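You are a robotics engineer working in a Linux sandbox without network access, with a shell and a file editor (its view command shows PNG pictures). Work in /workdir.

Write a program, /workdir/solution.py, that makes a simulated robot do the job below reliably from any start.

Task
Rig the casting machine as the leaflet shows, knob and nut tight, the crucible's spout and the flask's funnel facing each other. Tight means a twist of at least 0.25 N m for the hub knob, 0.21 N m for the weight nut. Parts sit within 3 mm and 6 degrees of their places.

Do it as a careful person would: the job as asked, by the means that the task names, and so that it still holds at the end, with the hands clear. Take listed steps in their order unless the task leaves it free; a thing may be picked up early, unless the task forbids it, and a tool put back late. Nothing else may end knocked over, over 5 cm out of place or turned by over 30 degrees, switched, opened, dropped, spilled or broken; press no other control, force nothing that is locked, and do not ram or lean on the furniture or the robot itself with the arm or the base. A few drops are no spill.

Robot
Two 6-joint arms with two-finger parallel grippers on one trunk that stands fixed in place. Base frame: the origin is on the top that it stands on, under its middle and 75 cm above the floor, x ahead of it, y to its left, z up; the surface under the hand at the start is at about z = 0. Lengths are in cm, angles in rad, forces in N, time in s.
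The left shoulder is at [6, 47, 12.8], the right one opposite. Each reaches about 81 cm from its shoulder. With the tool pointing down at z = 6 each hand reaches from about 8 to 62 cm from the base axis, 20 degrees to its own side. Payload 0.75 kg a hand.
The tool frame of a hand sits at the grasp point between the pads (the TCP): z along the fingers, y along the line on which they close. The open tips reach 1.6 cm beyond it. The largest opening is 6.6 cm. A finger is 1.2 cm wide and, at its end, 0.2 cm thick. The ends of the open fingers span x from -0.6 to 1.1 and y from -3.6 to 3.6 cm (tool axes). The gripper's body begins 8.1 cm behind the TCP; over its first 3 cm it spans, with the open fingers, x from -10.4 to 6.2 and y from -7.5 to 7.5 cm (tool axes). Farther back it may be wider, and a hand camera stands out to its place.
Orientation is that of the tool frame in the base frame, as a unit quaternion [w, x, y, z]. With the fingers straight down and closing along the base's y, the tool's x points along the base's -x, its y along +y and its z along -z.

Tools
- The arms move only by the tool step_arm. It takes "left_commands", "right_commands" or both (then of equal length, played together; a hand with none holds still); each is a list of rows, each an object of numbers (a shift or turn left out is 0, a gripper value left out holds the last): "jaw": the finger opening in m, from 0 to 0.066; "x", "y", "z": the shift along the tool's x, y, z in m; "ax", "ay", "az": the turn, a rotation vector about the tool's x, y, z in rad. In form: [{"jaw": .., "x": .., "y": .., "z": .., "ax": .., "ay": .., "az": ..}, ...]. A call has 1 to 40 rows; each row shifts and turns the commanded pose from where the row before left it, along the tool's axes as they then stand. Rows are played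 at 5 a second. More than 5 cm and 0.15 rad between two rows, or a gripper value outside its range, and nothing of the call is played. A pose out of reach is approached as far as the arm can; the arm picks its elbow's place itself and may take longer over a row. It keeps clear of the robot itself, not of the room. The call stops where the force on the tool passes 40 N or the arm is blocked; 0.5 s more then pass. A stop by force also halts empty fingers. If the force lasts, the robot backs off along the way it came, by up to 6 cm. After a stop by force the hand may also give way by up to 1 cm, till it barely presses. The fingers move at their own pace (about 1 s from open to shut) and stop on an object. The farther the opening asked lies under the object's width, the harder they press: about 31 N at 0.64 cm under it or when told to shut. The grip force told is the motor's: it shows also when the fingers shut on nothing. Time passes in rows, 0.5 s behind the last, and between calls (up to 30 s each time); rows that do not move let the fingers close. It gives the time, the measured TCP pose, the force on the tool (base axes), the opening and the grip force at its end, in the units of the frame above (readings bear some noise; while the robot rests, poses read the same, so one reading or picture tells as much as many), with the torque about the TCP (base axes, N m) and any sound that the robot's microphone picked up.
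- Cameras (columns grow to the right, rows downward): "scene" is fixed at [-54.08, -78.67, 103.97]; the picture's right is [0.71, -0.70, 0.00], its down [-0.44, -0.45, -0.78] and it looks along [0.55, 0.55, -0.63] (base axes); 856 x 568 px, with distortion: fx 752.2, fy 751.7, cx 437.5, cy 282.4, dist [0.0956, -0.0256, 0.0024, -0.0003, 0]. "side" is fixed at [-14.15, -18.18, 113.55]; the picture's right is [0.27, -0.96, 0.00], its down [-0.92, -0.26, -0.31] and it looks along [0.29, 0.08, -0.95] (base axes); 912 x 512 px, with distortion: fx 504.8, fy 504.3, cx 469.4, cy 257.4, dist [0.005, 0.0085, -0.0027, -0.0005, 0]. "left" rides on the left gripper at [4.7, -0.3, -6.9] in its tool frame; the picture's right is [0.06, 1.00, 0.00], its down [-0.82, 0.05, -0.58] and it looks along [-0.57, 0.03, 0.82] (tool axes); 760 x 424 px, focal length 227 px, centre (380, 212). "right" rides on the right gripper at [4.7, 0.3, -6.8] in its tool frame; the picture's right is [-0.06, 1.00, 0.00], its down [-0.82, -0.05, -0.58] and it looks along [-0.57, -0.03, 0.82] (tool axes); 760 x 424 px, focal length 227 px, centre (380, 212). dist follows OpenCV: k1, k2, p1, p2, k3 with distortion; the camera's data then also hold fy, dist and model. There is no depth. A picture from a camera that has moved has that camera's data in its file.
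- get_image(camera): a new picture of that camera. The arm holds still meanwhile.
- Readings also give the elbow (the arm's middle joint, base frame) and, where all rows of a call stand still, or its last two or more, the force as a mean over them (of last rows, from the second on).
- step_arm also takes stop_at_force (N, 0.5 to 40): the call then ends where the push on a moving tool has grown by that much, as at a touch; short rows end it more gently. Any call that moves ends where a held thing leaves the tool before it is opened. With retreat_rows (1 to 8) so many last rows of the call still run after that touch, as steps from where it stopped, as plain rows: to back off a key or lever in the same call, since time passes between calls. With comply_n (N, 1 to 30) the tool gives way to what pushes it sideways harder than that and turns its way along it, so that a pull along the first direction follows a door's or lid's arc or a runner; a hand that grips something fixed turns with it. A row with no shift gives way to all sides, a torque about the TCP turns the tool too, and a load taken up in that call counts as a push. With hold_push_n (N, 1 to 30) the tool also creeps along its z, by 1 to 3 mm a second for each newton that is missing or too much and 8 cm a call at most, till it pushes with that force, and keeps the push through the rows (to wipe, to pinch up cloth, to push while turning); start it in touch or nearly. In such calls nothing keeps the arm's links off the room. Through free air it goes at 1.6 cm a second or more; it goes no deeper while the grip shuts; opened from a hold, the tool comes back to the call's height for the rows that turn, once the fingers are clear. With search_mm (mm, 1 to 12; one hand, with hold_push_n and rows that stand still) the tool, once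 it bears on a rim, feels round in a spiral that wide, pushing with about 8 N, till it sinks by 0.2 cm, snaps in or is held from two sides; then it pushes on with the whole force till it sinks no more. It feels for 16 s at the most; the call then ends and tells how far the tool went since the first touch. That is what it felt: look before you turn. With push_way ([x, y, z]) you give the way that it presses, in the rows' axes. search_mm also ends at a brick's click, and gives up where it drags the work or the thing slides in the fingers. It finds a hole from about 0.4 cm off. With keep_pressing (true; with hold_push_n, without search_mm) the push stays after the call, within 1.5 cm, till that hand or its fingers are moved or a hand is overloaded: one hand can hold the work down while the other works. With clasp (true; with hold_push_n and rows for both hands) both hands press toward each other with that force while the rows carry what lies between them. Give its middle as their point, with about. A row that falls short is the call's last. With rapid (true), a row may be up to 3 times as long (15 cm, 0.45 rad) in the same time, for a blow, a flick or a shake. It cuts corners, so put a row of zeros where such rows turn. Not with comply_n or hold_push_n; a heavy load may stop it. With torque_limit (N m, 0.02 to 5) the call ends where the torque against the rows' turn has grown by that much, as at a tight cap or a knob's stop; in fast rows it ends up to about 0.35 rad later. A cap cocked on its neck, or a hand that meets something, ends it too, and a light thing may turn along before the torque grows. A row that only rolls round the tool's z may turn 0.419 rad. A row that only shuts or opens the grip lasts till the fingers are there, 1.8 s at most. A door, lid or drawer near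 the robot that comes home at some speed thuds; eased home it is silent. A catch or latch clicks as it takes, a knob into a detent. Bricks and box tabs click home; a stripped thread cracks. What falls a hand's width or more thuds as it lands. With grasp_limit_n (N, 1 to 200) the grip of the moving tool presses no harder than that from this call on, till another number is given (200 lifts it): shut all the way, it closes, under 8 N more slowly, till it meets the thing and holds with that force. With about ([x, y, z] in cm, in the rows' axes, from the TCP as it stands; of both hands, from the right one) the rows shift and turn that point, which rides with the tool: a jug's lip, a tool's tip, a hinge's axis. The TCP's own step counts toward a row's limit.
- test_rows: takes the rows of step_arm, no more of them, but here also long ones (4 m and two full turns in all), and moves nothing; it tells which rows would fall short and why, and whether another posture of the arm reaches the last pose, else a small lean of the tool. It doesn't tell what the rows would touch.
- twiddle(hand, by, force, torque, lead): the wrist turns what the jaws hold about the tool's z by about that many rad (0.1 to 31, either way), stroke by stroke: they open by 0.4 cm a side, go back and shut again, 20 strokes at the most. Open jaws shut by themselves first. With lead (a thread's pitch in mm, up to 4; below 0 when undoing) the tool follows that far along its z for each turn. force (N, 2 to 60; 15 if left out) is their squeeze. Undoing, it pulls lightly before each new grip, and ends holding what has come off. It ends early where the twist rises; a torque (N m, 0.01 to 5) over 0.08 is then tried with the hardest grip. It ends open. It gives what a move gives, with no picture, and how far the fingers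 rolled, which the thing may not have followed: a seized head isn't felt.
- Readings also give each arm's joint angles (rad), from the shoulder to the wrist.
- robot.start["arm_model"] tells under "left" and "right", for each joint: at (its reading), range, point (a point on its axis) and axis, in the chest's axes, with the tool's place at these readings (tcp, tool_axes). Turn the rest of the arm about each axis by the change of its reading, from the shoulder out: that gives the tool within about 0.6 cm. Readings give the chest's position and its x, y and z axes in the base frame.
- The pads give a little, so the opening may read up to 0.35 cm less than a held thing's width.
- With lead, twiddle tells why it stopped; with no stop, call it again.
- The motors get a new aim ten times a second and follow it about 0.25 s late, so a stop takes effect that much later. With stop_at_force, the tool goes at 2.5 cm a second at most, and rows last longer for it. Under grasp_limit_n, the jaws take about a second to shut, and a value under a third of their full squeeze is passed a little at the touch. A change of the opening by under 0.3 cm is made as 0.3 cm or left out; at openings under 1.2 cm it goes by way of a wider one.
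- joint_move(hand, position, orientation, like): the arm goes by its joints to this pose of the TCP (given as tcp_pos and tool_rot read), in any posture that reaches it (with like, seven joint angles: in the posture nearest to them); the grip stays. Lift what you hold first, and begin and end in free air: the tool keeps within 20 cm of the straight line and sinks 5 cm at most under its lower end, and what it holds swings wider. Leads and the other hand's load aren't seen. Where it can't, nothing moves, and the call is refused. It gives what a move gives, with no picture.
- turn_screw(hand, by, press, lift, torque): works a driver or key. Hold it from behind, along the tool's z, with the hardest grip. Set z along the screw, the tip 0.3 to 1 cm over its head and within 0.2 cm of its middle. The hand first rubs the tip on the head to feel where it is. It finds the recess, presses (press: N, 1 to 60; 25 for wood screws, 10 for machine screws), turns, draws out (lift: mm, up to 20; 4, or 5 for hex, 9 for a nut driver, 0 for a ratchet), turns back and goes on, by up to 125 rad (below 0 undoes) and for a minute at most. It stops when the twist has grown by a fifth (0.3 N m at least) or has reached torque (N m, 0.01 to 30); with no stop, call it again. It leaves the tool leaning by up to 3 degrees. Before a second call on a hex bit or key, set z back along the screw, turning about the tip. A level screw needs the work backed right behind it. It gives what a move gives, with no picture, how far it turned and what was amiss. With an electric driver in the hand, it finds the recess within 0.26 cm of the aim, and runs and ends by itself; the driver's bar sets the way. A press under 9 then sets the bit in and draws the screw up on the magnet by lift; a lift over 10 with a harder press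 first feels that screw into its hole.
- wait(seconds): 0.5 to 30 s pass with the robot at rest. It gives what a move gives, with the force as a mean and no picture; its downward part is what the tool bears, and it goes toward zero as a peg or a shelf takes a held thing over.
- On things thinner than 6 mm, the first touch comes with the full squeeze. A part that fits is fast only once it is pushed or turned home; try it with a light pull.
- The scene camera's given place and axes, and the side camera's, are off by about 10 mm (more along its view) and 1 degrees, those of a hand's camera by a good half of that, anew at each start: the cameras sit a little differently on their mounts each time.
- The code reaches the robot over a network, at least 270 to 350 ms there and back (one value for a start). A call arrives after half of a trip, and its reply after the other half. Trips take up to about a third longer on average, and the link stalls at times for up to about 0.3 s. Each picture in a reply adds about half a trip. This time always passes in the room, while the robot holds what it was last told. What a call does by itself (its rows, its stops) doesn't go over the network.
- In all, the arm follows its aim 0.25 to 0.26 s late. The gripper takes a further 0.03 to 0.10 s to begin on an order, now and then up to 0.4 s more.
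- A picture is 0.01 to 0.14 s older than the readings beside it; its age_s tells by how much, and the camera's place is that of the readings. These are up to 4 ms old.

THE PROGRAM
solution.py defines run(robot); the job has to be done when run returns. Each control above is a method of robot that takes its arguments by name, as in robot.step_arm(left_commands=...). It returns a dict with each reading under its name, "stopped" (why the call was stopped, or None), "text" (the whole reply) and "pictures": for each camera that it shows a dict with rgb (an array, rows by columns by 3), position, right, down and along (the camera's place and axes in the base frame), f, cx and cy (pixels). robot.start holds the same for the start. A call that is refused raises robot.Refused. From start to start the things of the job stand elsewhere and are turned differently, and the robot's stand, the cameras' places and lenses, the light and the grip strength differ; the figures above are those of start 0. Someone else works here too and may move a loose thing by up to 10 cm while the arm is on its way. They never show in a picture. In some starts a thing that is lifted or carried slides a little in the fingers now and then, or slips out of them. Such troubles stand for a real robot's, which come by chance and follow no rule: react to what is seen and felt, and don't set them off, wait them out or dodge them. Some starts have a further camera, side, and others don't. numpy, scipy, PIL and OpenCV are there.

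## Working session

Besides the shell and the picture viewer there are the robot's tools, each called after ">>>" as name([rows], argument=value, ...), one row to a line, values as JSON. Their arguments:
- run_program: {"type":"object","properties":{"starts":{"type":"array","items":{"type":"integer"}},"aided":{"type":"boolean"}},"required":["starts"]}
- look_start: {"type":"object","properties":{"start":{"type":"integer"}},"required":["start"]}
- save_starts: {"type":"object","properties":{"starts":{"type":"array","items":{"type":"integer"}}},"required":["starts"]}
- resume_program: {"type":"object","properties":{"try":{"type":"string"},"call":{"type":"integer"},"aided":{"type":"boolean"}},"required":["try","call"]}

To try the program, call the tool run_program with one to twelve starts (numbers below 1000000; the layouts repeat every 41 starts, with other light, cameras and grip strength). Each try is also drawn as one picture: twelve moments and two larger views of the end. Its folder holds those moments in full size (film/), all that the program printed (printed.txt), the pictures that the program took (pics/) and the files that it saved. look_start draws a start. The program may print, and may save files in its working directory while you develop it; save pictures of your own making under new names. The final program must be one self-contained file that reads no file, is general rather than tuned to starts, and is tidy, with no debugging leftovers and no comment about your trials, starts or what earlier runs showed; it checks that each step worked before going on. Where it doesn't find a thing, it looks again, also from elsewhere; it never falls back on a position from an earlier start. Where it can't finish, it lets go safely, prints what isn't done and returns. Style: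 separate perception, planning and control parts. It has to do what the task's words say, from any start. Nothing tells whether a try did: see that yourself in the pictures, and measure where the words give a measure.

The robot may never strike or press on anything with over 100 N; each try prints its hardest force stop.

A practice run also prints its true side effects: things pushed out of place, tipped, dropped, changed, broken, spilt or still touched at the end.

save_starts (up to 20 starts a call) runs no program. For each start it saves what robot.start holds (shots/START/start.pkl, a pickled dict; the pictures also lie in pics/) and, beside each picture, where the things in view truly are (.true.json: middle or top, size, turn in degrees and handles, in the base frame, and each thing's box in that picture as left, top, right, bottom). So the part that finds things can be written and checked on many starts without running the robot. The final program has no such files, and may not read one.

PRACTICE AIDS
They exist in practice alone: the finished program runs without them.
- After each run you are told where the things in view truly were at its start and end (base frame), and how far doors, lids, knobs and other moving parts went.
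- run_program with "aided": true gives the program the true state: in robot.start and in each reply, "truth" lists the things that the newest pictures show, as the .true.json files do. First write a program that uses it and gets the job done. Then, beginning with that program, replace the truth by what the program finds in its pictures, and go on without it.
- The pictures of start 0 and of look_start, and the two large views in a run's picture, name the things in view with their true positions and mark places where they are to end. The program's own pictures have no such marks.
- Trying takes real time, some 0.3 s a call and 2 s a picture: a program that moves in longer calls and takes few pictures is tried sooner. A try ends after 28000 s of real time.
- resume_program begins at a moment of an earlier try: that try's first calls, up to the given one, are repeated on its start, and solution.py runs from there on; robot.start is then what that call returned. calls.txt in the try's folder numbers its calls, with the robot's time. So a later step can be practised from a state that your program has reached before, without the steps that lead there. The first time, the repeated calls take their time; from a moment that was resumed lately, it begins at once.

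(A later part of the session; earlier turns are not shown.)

```bash
cd /workdir && ls && wc -l src/*.py
```

```text
alltruth.py
build.py
cal0.py
cal1.py
cal2.py
cal3.py
crop.py
dbg.py
dims.py
hm.py
jl.py
lagplot.py
lg.sh
lib.py
mont.py
multifit.py
near.py
off.py
offdet.py
offplan.py
offscene.py
old
parts0.py
pics
pv.py
py
replay.py
runs
shots
solution.py
src
start0
sub.py
tr.py
x3.py
x4.py
x5.py
x6.py
x7.py
x_dev.py
x_ledge.py
x_log.py
xl.py
   115 src/a_head.py
   143 src/b1_shape.py
    96 src/b2_kinematics.py
   206 src/c_models.py
   371 src/d_view.py
    36 src/e_scene.py
   298 src/f_find.py
    99 src/g_track.py
   428 src/l_plan.py
   153 src/p_arm.py
   269 src/q_hand.py
   228 src/r_job.py
  2442 total
```

```bash
cd /workdir && cat src/f_find.py
```

```text
SLIGHT, TOPPLED = [0.35], [0.7, 1.1, 1.57]
LOOSE, FLAT = np.array([1, 1, 1, 0.3, 0.3, 0.3]), np.array([1, 1, 1, 1e-3, 1e-3, 0.3])


class Plan:
    """A grid over the table top, onto which pictures are laid."""

    PITCH = 0.5
    LOW, HIGH = np.array([-10.0, -76.0]), np.array([74.0, 82.0])
    SPOTS = np.dstack(np.meshgrid(*map(np.arange, LOW, HIGH, (PITCH, PITCH)), indexing="ij"))
    FARTHEST = 55.0

    def __init__(self, shots, known):
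        """What the known things cover in the shots is left out."""
        self.shots = shots
        self.colours = [shot.colours * ~shot.silhouette([thing.body for thing in known], 2) for shot in shots]

    @classmethod
    def cells(cls, points):
        cells = np.round((points[..., :2] - cls.LOW) / cls.PITCH).astype(int)
        return tuple(np.moveaxis(np.clip(cells, 0, np.array(cls.SPOTS.shape[:2]) - 1), -1, 0))

    def layer(self, z):
        """The colour flags that each shot shows at each spot at the height z."""
        points = np.dstack([self.SPOTS, np.full(self.SPOTS.shape[:2], z)])
        return np.array([shot.look_up(colours, points) * (np.linalg.norm(points - shot.camera[:3, 3], axis=2) < self.FARTHEST)
                         for shot, colours in zip(self.shots, self.colours)])

    def share(self, colour, z):
        """The share of the shots that show the colour at each spot at the height z."""
        flags = self.layer(z)
        return (((flags & colour) > 0).sum(axis=0) / ((flags > 0).sum(axis=0) + 0.25)).astype(np.float32)

    def patches(self, kind, levels, count, within=True):
        """The places, with their turns, that look most like a patch of this kind's colour and size at one of the levels."""
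        length, width = kind.patch
        yaws = np.arange(0, np.pi, 0.04) if length > 2 * width else [0.0]
        offsets = lattice((length / 2 + 2, length / 2 + 2, 0), self.PITCH)
        shares, responses = [self.share(kind.colour, z) for z in levels], []
        for yaw in yaws:
            along, across = np.abs(offsets @ turn(yaw * Z))[:, :2].T
            outside = np.hypot(np.maximum(along - (length - width) / 2, 0), across) - width / 2
            core, rim = outside < 0.1, (outside > 0.6) & (outside < 2)
            kernel = (core / core.sum() - 0.8 * rim / rim.sum()).reshape(int(len(offsets) ** 0.5), -1).T
            responses += [cv2.filter2D(share, -1, kernel) for share in shares]
        response, best = np.max(responses, axis=0) * within, np.argmax(responses, axis=0)
        for _ in range(count):
            peak = np.unravel_index(np.argmax(response), response.shape)
            if response[peak] < 0.12:
                return
            yield np.r_[self.SPOTS[peak], levels[best[peak] % len(levels)]], yaws[best[peak] // len(levels)]
            response[np.linalg.norm(self.SPOTS - self.SPOTS[peak], axis=2) < max(0.4 * length, 2.5)] = 0


def attitudes(kind, yaw, tilts):
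    """Rotations in which a thing may lie, leaning by each of the tilts."""
    if kind is BAR:
        return [turn((yaw + end) * Z) @ turn(way * lean * X) for end in (0, np.pi) for lean in tilts for way in {1, -1 if lean else 1}]
    yaws = np.arange(0, kind.period - 0.01, np.pi / 12) if kind.period else [0.0]
    leans = [lean * np.array([np.cos(a), np.sin(a), 0]) for lean in tilts
             for a in np.linspace(0, 2 * np.pi, max(1, round(13 * np.sin(lean))), endpoint=False)]
    return [turn(lean) @ turn(yaw * Z) for lean in leans for yaw in yaws]


def cover(shots, kind, where, others):
    """The share of a thing's visible surface that has its colour."""
    skin = kind.shape.skin[kind.shape.skin[:, 2] > 7.7] if kind is ROD else kind.shape.skin
    middle = skin.mean(axis=0)
    points = apply(where, middle + 0.85 * (skin[::len(skin) // 150 + 1] - middle))
    flags = np.concatenate([shot.look_up(shot.colours, points[~shot.hidden(points, others)]) for shot in shots])
    return ((flags & kind.colour) > 0).sum() / max((flags > 0).sum(), 10)


def best_views(shots, point, count):
    """The shots that show a point from nearest by."""
    around = point + lattice(1.5, (1.5, 1.5, 3))
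    merits = [(shot.look_up(shot.colours, around) > 0).mean() / np.linalg.norm(shot.camera[:3, 3] - point) for shot in shots]
    return [shots[i] for i in np.argsort(merits)[::-1][:count] if merits[i] > 0.006]


def examine(shots, kind, spot, yaw, tilts, others=()):
    """Fits a thing of this kind to what shows at a spot; gives the likeliest Fit."""
    shape, large = kind.shape, kind.patch[0] > 10
    shots, rise = best_views(shots, spot, 8 if large else 5), 0.76 if spot[2] == kind.level else 1.51
    shifts = (lattice((4, 1.2, rise), (0.4, 0.2, 0.25), turn(yaw * Z)) if kind is BAR else
              lattice((3.6, 3.6, rise), (0.3, 0.3, 1.5)) if large else lattice((1.4, 1.4, rise), (0.2, 0.2, 0.3)))
    trials = []
    for rotation in attitudes(kind, yaw, tilts):
        x, y, z = spot - rotation @ kind.core
        trials.append(slide(shots[:3], shape, pose([x, y, max(0.6 - shape.lowest(rotation), z - 1.2)], rotation), shifts, others))
    fits = [Fit(pose(spot))]
    for guess, _ in sorted(trials, key=lambda trial: -trial[1])[:5]:
        if large:
            guess = fit_edges(shots, shape, guess, [1, 1, 2, 0.2, 0.2, 0.2], others, (14, 10, 6, 4)).pose
        if kind is BAR:
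            guess = slide(shots, shape, guess, lattice((6, 0.3, 0.3), 0.15, guess[:3, :3]), others)[0]
        fits.append(fit_edges(shots, shape, guess, LOOSE, others, (5, 3, 2)))
    return settle(shots, kind, max(fits, key=lambda fit: fit.support), others)


def find_spout(shots, where, others):
    """A crucible's pose, turned about its axis to where its spout shows best."""
    guesses = [where @ pose(rotation=turn(angle * Z)) for angle in np.arange(24) * np.pi / 12]
    fits = [fit_edges(shots, SPOUT, guess, [1e-3] * 5 + [0.1], [*others, (CRUCIBLE.shape, guess)], (4, 2)) for guess in guesses]
    D("  spout", [round(evidence(f)) for f in fits])
    return max(fits, key=lambda fit: evidence(fit) + 3 * (fit is fits[0])).pose


def settle(shots, kind, fit, others):
    """The fit with its colour judged, or one that has the thing lie flat if that is about as good."""
    where = fit.pose
    if kind is FLASK:
        where = fit.pose = pose(where[:3, 3], turn(swing(where[:3, 2], Z - where[2, 0] * where[:3, 0])) @ where[:3, :3])
    if fit.count and tilt(where) < 0.5 and kind is not BASE:
        top = pose([0, 0, kind.shape.hulls[0][:, 2].max() * (kind is not FLASK)])
        guess = nudged(where @ top, np.r_[0, 0, 0, swing(where[:3, 2], Z)]) @ inverse(top)
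        flat = fit_edges(shots, kind.shape, guess, FLAT, others, (4, 3, 2))
        fit = flat if flat.support > fit.support - 0.05 else fit
    if kind is CRUCIBLE and fit.support > 0.5:
        fit.pose = find_spout(shots[:3], fit.pose, others)
    fit.cover = cover(shots, kind, fit.pose, others) if fit.count else 0.0
    return fit


def opened(mask, *size):
    return cv2.morphologyEx(mask.astype(np.uint8), cv2.MORPH_OPEN, np.ones(size)) > 0


def grown(mask, *size):
    return cv2.dilate(mask.astype(np.uint8), np.ones(size)) > 0


def clutter(shots, known, top):
    """How high the things stand, at each spot of the plan, that are neither the base nor a part.

    What a shot shows bare table through is free, and so is what lies over a broad wooden board.
    Whatever stands up from such a board may be thin and tall, and whatever stands wide across
    the far side is a leaflet that leans back.
    """
    plan = Plan(shots, known)
    wooden = ~grown(~grown(plan.share(WOOD, 1.0) > 0.4, 11, 11), 11, 11)
    boards = grown(opened(wooden, 15, 15), 5, 5)
    for i, colours in enumerate(plan.colours):
        bare, low = (~grown((colours & flags) == 0, 4, 4) for flags in (BARE, BARE | WOOD))
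        plan.colours[i] = (colours & SEEN) * ((colours & BARE) == 0) + BARE * bare + WOOD * low

    def filled(z, free):
        flags = np.bitwise_or.reduce(plan.layer(z))
        return ((flags & SEEN) > 0) & ((flags & free) == 0)

    taken = np.zeros_like(top)
    for thing in known:
        taken[Plan.cells(apply(thing.pose, thing.shape.skin))] = True
    taken = grown(taken, 3, 3)
    foot = (opened(filled(0.4, BARE) & ~taken, 3, 3) | filled(0.8, BARE) & wooden) & (top | (Plan.SPOTS[..., 0] > 0))
    heights, stack = np.where(foot | opened(wooden, 15, 15), 1.0, 0.0), foot & ~taken
    for z in np.arange(1.6, 18, 0.8):
        stack = opened(foot & grown(stack, 3, 3) & np.where(boards | (z > 2.5), filled(z, WOOD), filled(z, BARE)), 3, 3)
        heights[stack] = z + 0.4
    heights[opened((heights > 3.5) & boards, 3, 3)] = 17
    cards = grown(opened(filled(1.6, WOOD) & (Plan.SPOTS[..., 0] > 30), 9, 49), 9, 5) & foot
    return np.where(cards, np.minimum(CARD_SLOPE * Plan.PITCH * np.cumsum(cards, axis=0), CARD_HEIGHT), heights)


class Scene:
    """What is known of the room: the base, the parts, and whatever else stands on the table."""

    def __init__(self, eyes):
        self.eyes, self.things, self.base, self.mounted = eyes, [], None, {}
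        self.top = np.ones(Plan.SPOTS.shape[:2], bool)
        self.heights, self.unseen = np.zeros(self.top.shape), np.zeros_like(self.top)

    def all_of(self, kind):
        return [thing for thing in self.things if thing.kind is kind]

    def loose(self, kind=None):
        return [thing for thing in self.things[1:] if kind in (None, thing.kind) and thing not in self.mounted.values()]

    def bodies(self, but=(), near=None):
        return [thing.body for thing in self.things if thing not in but
                and (near is None or np.linalg.norm(thing.middle - near) < thing.shape.ball[1] + 8)]

    def missing(self):
        return [kind for kind in PARTS if len(self.all_of(kind)) < kind.count]

    def obstacles(self, but=(), more=()):
        """Points on everything that stands on the table, but for some things and with more bodies."""
        beside = cv2.erode(self.heights, np.ones((3, 3)))
        points = [np.c_[Plan.SPOTS[self.heights > 0], self.heights[self.heights > 0]]]
        for z in np.arange(0.5, CARD_HEIGHT, 1.0):
            side = (self.heights > z) & (beside < z)
            points.append(np.c_[Plan.SPOTS[side], np.full(side.sum(), z)])
        points += [apply(where, shape.skin) for shape, where in self.bodies(but) + list(more)]
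        return cKDTree(np.vstack(points))

    def find_base(self, shots):
        """Finds the base in each shot by itself, and learns the arms' errors from that; gives the shots that show it."""
        fits = {}
        for shot in shots:
            for spot, yaw in Plan([shot], []).patches(BASE, [2.0], 2):
                fit = examine([shot], BASE, spot, yaw, [0])
                if fit.support > 0.5 and fit.cover > 0.4 and fit.count > 200:
                    fits[shot] = fit
                    break
        agreeing = [[shot for shot in fits if np.all(abs(difference(fits[shot].pose, fit.pose)) < [7, 7, 7, 0.25, 0.25, 0.25])]
                    for fit in fits.values()]
        showing = max(agreeing, key=len, default=[])
        if showing:
            first = fits[showing[0]].pose
            self.base = Thing(BASE, pose(first[:3, 3] * [1, 1, 0], turn(heading(first[:3, 0]) * Z)))
            self.base.sigma = np.array([9, 9, 0.01, 1e-3, 1e-3, 1])
            self.things = [self.base]
            for shot in showing:
                shot.camera = self.base.pose @ inverse(fits[shot].pose) @ shot.camera
            adjust(showing, self.things, self.eyes, (2, 2))
            for shot in set(shots) - set(showing):
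                shot.camera = shot.eye.camera(shot.q)
        return showing

    def find_top(self, shots):
        """Finds how far the table top goes."""
        bare = cv2.morphologyEx((Plan(shots, []).share(BARE, 0) > 0.5).astype(np.uint8), cv2.MORPH_OPEN, np.ones((7, 7)))
        _, labels, stats, _ = cv2.connectedComponentsWithStats(bare)
        wide = bare * (stats[labels, cv2.CC_STAT_AREA] * Plan.PITCH ** 2 > 150).astype(np.uint8)
        self.top = cv2.fillConvexPoly(np.zeros_like(bare), cv2.convexHull(cv2.findNonZero(wide)), 1) > 0

    def find_clutter(self, shots):
        """Maps what else stands on the table; the room under a raised casting arm counts as taken until it is seen."""
        self.heights = clutter(shots, self.things, self.top)
        for bar in self.all_of(BAR):
            under = apply(bar.pose, lattice((16, 2.6, 0), 0.25) + 1.8 * X)
            under = under[under[:, 2] > self.heights[Plan.cells(under)] + 0.3]
            self.heights[Plan.cells(under)], self.unseen[Plan.cells(under)] = np.minimum(under[:, 2], 1.2), True

    def leads(self):
        """The places of small things that are not known as parts."""
        _, _, stats, middles = cv2.connectedComponentsWithStats(((self.heights > 0) & self.top).astype(np.uint8))
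        areas = stats[:, cv2.CC_STAT_AREA] * Plan.PITCH ** 2
        points = np.pad(Plan.LOW + Plan.PITCH * middles[(areas > 3) & (areas < 50), ::-1], ((0, 0), (0, 1)))
        return [point for point in points if 0 < point[0] < 68 and abs(point[1]) < 55]

    def watch(self, shot):
        """Frees the spots not seen so far at which a shot shows the bare table."""
        if self.unseen.any():
            spots = np.pad(Plan.SPOTS[self.unseen], ((0, 0), (0, 1)), constant_values=0.3)
            spots = spots[shot.look_up(~grown((shot.colours & BARE) == 0, 6, 6), spots)]
            self.heights[Plan.cells(spots)], self.unseen[Plan.cells(spots)] = 0, False

    def find_parts(self, shots, kinds, likely, unlikely, within=True, levels=()):
        """Adds the things of these kinds that the shots show, on the table or at the levels, and gives them.

        Each is tried upright and at the likely tilts; at the unlikely ones only where that fails.
        """
        before = len(self.things)
        for kind in kinds:
            doubtful, wanted = [], kind.count - len(self.all_of(kind))
            for spot, yaw in Plan(shots, self.things).patches(kind, [kind.level, *levels], wanted + 5, self.top & within):
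                fit = examine(shots, kind, spot, yaw, [0, *SLIGHT] if kind is BAR else [0], self.bodies(near=spot))
                if fit.support > 0.62 and self.credible(kind, fit):
                    fit = self.leaning(shots, kind, fit, spot, [lean for lean in likely if lean > 3 or not kind.period])
                    self.things.append(Thing(kind, fit.pose))
                elif fit.cover > 0.5 or levels or max(likely) > 3:
                    doubtful.append((fit, spot, 0 if levels else -fit.support * fit.cover))
                if len(self.all_of(kind)) == kind.count:
                    break
            for fit, spot, _ in sorted(doubtful, key=lambda doubt: doubt[2])[:wanted + 1]:
                if len(self.all_of(kind)) < kind.count:
                    fit = self.leaning(shots, kind, fit, spot, likely + unlikely)
                    if self.credible(kind, fit):
                        self.things.append(Thing(kind, fit.pose))
        return self.things[before:]

    def refine(self, shots):
        """Fits the things, the cameras and the arms' errors to all the shots together."""
        adjust(shots, self.things, self.eyes, (6, 4, 3))
        for i, thing in enumerate(self.things):
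            if thing is not self.base:
                views, others = best_views(shots, thing.core, 6), self.bodies(but=[thing])
                fit = fit_edges(views, thing.shape, thing.pose, LOOSE, others, (3, 2))
                self.things[i] = Thing(thing.kind, settle(views, thing.kind, fit, others).pose)
        adjust(shots, self.things, self.eyes, (2, 2))

    def leaning(self, shots, kind, fit, spot, tilts):
        """The better of a fit and one that has the thing lean by one of the tilts."""
        tilts = [lean for lean in tilts if lean < kind.steepest]
        if not tilts:
            return fit
        other = examine(shots, kind, spot, 0, tilts, self.bodies(near=spot))
        return other if other.support > fit.support + 0.02 + 0.04 * (tilt(other.pose) > 2) and self.credible(kind, other) else fit

    def credible(self, kind, fit):
        taken = any(np.linalg.norm(thing.core - apply(fit.pose, kind.core)) < 1.5 for thing in self.things)
        floor = fit.pose[2, 3] + kind.shape.lowest(fit.pose[:3, :3])
        shown = fit.support > 0.55 and fit.count > 90 or fit.support > 0.46 and fit.count > 400 and fit.cover > 0.8
        return (shown and fit.cover > 0.55 and -0.6 < floor < 14 and not taken
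                and (floor < 2.5 or self.obstacles().query(apply(fit.pose, kind.shape.skin))[0].min() < 1.0))
```

```bash
cd /workdir && cat src/r_job.py
```

```text
# ======================================================================================
# The job
# ======================================================================================

SURVEY = [(33, 22, 24, 0, 0), (35, 26, 23, 0, 0.45), (30, 10, 23, -90, 0.1), (30, 30, 24, -80, -0.1),
          (25, 12, 24, -170, 0.0), (17, 20, 23, -175, 0.3), (31, 30, 24, 90, 0.0), (32, 46, 24, 85, 0.25)]
ANY_LEVEL = [1.0, 4.0, 6.5, 9.0, 11.5]
PATIENCE = 12


class Job:
    """Surveys the table, and then works through the leaflet's steps."""

    def __init__(self, robot):
        self.hands = [Hand(robot, side) for side in ("left", "right")]
        self.scene = Scene([hand.eye for hand in self.hands])
        self.planner, self.vantages = Planner(self.scene), collections.deque(maxlen=8)
        for hand in self.hands:
            hand.scene = self.scene

    def take(self, arm):
        """Gives one hand the room."""
        self.hands[1 - arm].park()
        return self.hands[arm]

    def survey(self):
        scene, shots = self.scene, []
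        for arm in (0, 1):
            hand, pictures = self.take(arm), []
            for x, y, z, yaw, nod in SURVEY:
                hand.travel(tool_pose([x, hand.sign * y, z], hand.sign * np.radians(yaw)) @ pose(rotation=turn(-nod * Y)), hand.OPEN)
                pictures.append((hand.picture(), hand.q))
            hand.eye.find_mount([picture for picture, _ in pictures], hand.gap)
            shots += [Shot(picture, hand.eye, q, hand.OPEN) for picture, q in pictures]
            hand.eye.find_table_tint(shots[-len(SURVEY):])
        if not scene.find_base(shots):
            raise Trouble("the machine's base does not show")
        scene.find_top(shots)
        for attempt in range(3):
            if not scene.find_parts(shots, scene.missing(), SLIGHT, TOPPLED if attempt else []) and attempt:
                break
            scene.refine(shots)
        scene.find_clutter(shots)
        D("missing", [kind.name for kind in scene.missing()])
        for kind in scene.missing():
            self.attempt(self.search, kind)
            scene.find_clutter(shots)

    def views_of(self, point, count, thing=None, toward=None):
        """Takes shots of a point, or of a thing there, from sides that have not been tried lately."""
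        obstacles, bodies, taken = self.scene.obstacles(), self.scene.bodies([thing]), []
        options = [viewpoints(hand.eye, point, obstacles, bodies, toward) for hand in self.hands]
        arm = max((0, 1), key=lambda i: min(len(options[i]), 60) + 5 * (not self.hands[i].parked))
        hand = self.take(arm)
        for tool in options[arm]:
            camera = (tool @ hand.eye.mount)[:3, 3]
            if (len(taken) < count and all(np.linalg.norm(camera - other) > 7 for other in taken)
                    and all(np.linalg.norm(np.r_[camera, point] - other) > 3 for other in self.vantages)):
                taken.append(camera)
                self.vantages.append(np.r_[camera, point])
                hand.travel(tool, hand.OPEN)
                yield hand.look()

    def search(self, kind, around=None):
        """Looks for a missing thing from nearby: around a point first, if one is given, and then all over the table."""
        grid = [np.array([x, y, 0.0]) for x in (16, 35, 54) for y in (-36, -12, 12, 36)]
        points = self.scene.leads() + grid if around is None else [around, *sorted(grid, key=lambda point: np.linalg.norm(point - around))]
        shots = []
        for point in points:
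            shots += self.views_of(point * [1, 1, 0] + (10 if kind is BAR else 6) * Z, 2 if shots and point is not around else 4)
            shots = sorted(shots, key=lambda shot: np.linalg.norm(shot.camera[:3, 3] - point))[:12]
            within = np.linalg.norm(Plan.SPOTS - point[:2], axis=2) < 25
            for levels in ((), ANY_LEVEL):
                found = [self.verify(thing) for thing in self.scene.find_parts(shots[:6], [kind], SLIGHT + [np.pi], TOPPLED + [2.0, 2.5], within, levels)]
                D("search", kind.name, point, found, [(thing.pose[:3, 3], "%.2f" % tilt(thing.pose), TRUTH(thing)) for thing in self.scene.loose(kind)])
                if any(found):
                    return

    def verify(self, thing):
        """Whether a thing shows from close by where it is believed to be; it is forgotten if not."""
        shown = any(fit_loose(self.scene, thing, shot, 0.8) for shot in self.views_of(thing.core, 2, thing))
        if not shown:
            self.scene.things.remove(thing)
        return shown

    def tell_ends(self, flask):
        for shot in self.views_of(flask.core, 4, flask, flask.pose[:3, 0]):
            if not fit_loose(self.scene, flask, shot, 0.8):
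                return self.lose(flask)
            if find_funnel(self.scene, flask, shot):
                flask.ends_known = True
                return
        raise Trouble("the flask's ends do not show")

    def lose(self, thing):
        D("lost", thing.kind.name)
        self.scene.things.remove(thing)
        self.search(thing.kind, thing.core)

    def confirm(self, step, thing, shots=()):
        """Whether a thing shows at a step's place, in one of the shots or else in new ones; if it shows nowhere, it is sought."""
        scene, shown = self.scene, False
        toward = thing.pose[:3, 0] if thing.kind is FLASK and step not in scene.mounted else None
        for shot in itertools.chain(shots if toward is None else (), self.views_of(thing.core, 3, thing, toward)):
            if (fit_machine(scene, shot, shaky=STEPS[2] not in scene.mounted)
                    and fit_mounted(scene, thing, [shot], self.planner.place_for(step, thing))):
                shown = True
                if toward is not None:
                    find_funnel(scene, thing, shot)
                D("placed", step.kind.name, mmdeg(self.planner.offset(step, thing.pose)), TRUTH(thing))
                if self.planner.seated(step, thing.pose):
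                    return True
        scene.mounted.pop(step, None)
        if not shown:
            self.lose(thing)
        return False

    def inspect(self):
        """Makes sure that the uppermost parts are still at their places, unless a thread holds them."""
        for step in self.planner.uppermost():
            if not step.twist:
                self.confirm(step, self.scene.mounted[step])

    def set_down(self, hand, spot):
        """Has a hand stand its load on the table; one that is left leaning is sought where it comes to rest."""
        thing = hand.load
        hand.set_down(spot)
        if tilt(spot) > 0.1:
            self.lose(thing)

    def carry_out(self, move, step):
        hand, thing = self.take(move.arm), move.thing
        guided = move.spot is None and self.planner.guided(step, thing.pose)
        if not hand.pick(thing, move.way, 0 if guided else self.planner.rise(thing)):
            self.lose(thing)
        elif move.spot is not None:
            self.set_down(hand, move.spot)
        else:
            hand.mount(step, functools.partial(self.planner.target, step, move.angle))
            if self.confirm(step, thing, [hand.look()]):
                self.scene.mounted[step] = thing

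    def advance(self, step):
        """Does the next thing on the way to a step."""
        scene = self.scene
        if not scene.loose(step.kind):
            return self.search(step.kind)
        for thing in scene.loose(step.kind):
            if not thing.ends_known:
                return self.tell_ends(thing)
            if not step.twist and self.planner.seated(step, thing.pose) and self.confirm(step, thing):
                scene.mounted[step] = thing
                return
        move = self.planner.choose(step)
        D("=====", step.kind.name, ":", move.thing.kind.name, "cost %.1f" % move.cost, move.choice, move.angle, None if move.spot is None else move.spot[:3, 3], move.thing.pose[:3, 3], "tilt %.2f" % tilt(move.thing.pose))
        if move.cost > 70:
            if self.verify(move.thing):
                raise Trouble("the %s cannot be reached" % move.thing.kind.name)
            return
        try:
            self.carry_out(move, step)
        except Trouble:
            self.planner.note_setback(move)
            raise

    def recover(self):
        """Gets the hands free and clear after a trouble: a load is set down, and one that fell is sought."""
        for arm, hand in enumerate(self.hands):
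            thing = hand.load
            if thing:
                hand.relax()
                thing.pose = hand.tool @ hand.hold
                if not hand.aloft:
                    hand.let_go()
                elif hand.gap > 0.5:
                    hand.lift(self.planner.rise(thing) - 2)
                    self.set_down(hand, self.planner.resting_place(arm, thing, hand.hold))
                else:
                    hand.let_go()
                    self.lose(thing)
                    self.inspect()
            elif not hand.parked:
                hand.withdraw(4)

    def attempt(self, action, *arguments):
        """Does something, and recovers from the troubles that it meets."""
        for _ in range(4):
            try:
                return action(*arguments)
            except Trouble as trouble:
                print("Trouble:", trouble)
                D("TROUBLE", trouble, [state(hand) for hand in self.hands])
                action, arguments = self.recover, ()

    def work(self):
        self.survey()
        tries = collections.Counter()
        while self.planner.pending():
            step = self.planner.pending()[0]
            tries[step] += 1
            if tries[step] > PATIENCE or any(hand.load for hand in self.hands):
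                break
            self.attempt(self.advance, step)
            if not self.planner.pending():
                self.attempt(self.inspect)

    def finish(self):
        """Lets go of what is still held, low over the table, and takes the hands out of the way."""
        for hand in self.hands:
            if hand.load:
                with contextlib.suppress(Trouble):
                    hand.press(hand.tool, -Z, hand.tool[2, 3])
                with contextlib.suppress(Trouble):
                    hand.let_go()
            self.attempt(hand.park)
        pending = self.planner.pending()
        print("Not mounted: " + ", ".join(step.kind.name for step in pending) if pending else "The machine is rigged.")


def main(robot):
    job = Job(robot)
    try:
        job.work()
    except Trouble as trouble:
        print("Trouble:", trouble)
    job.finish()
```

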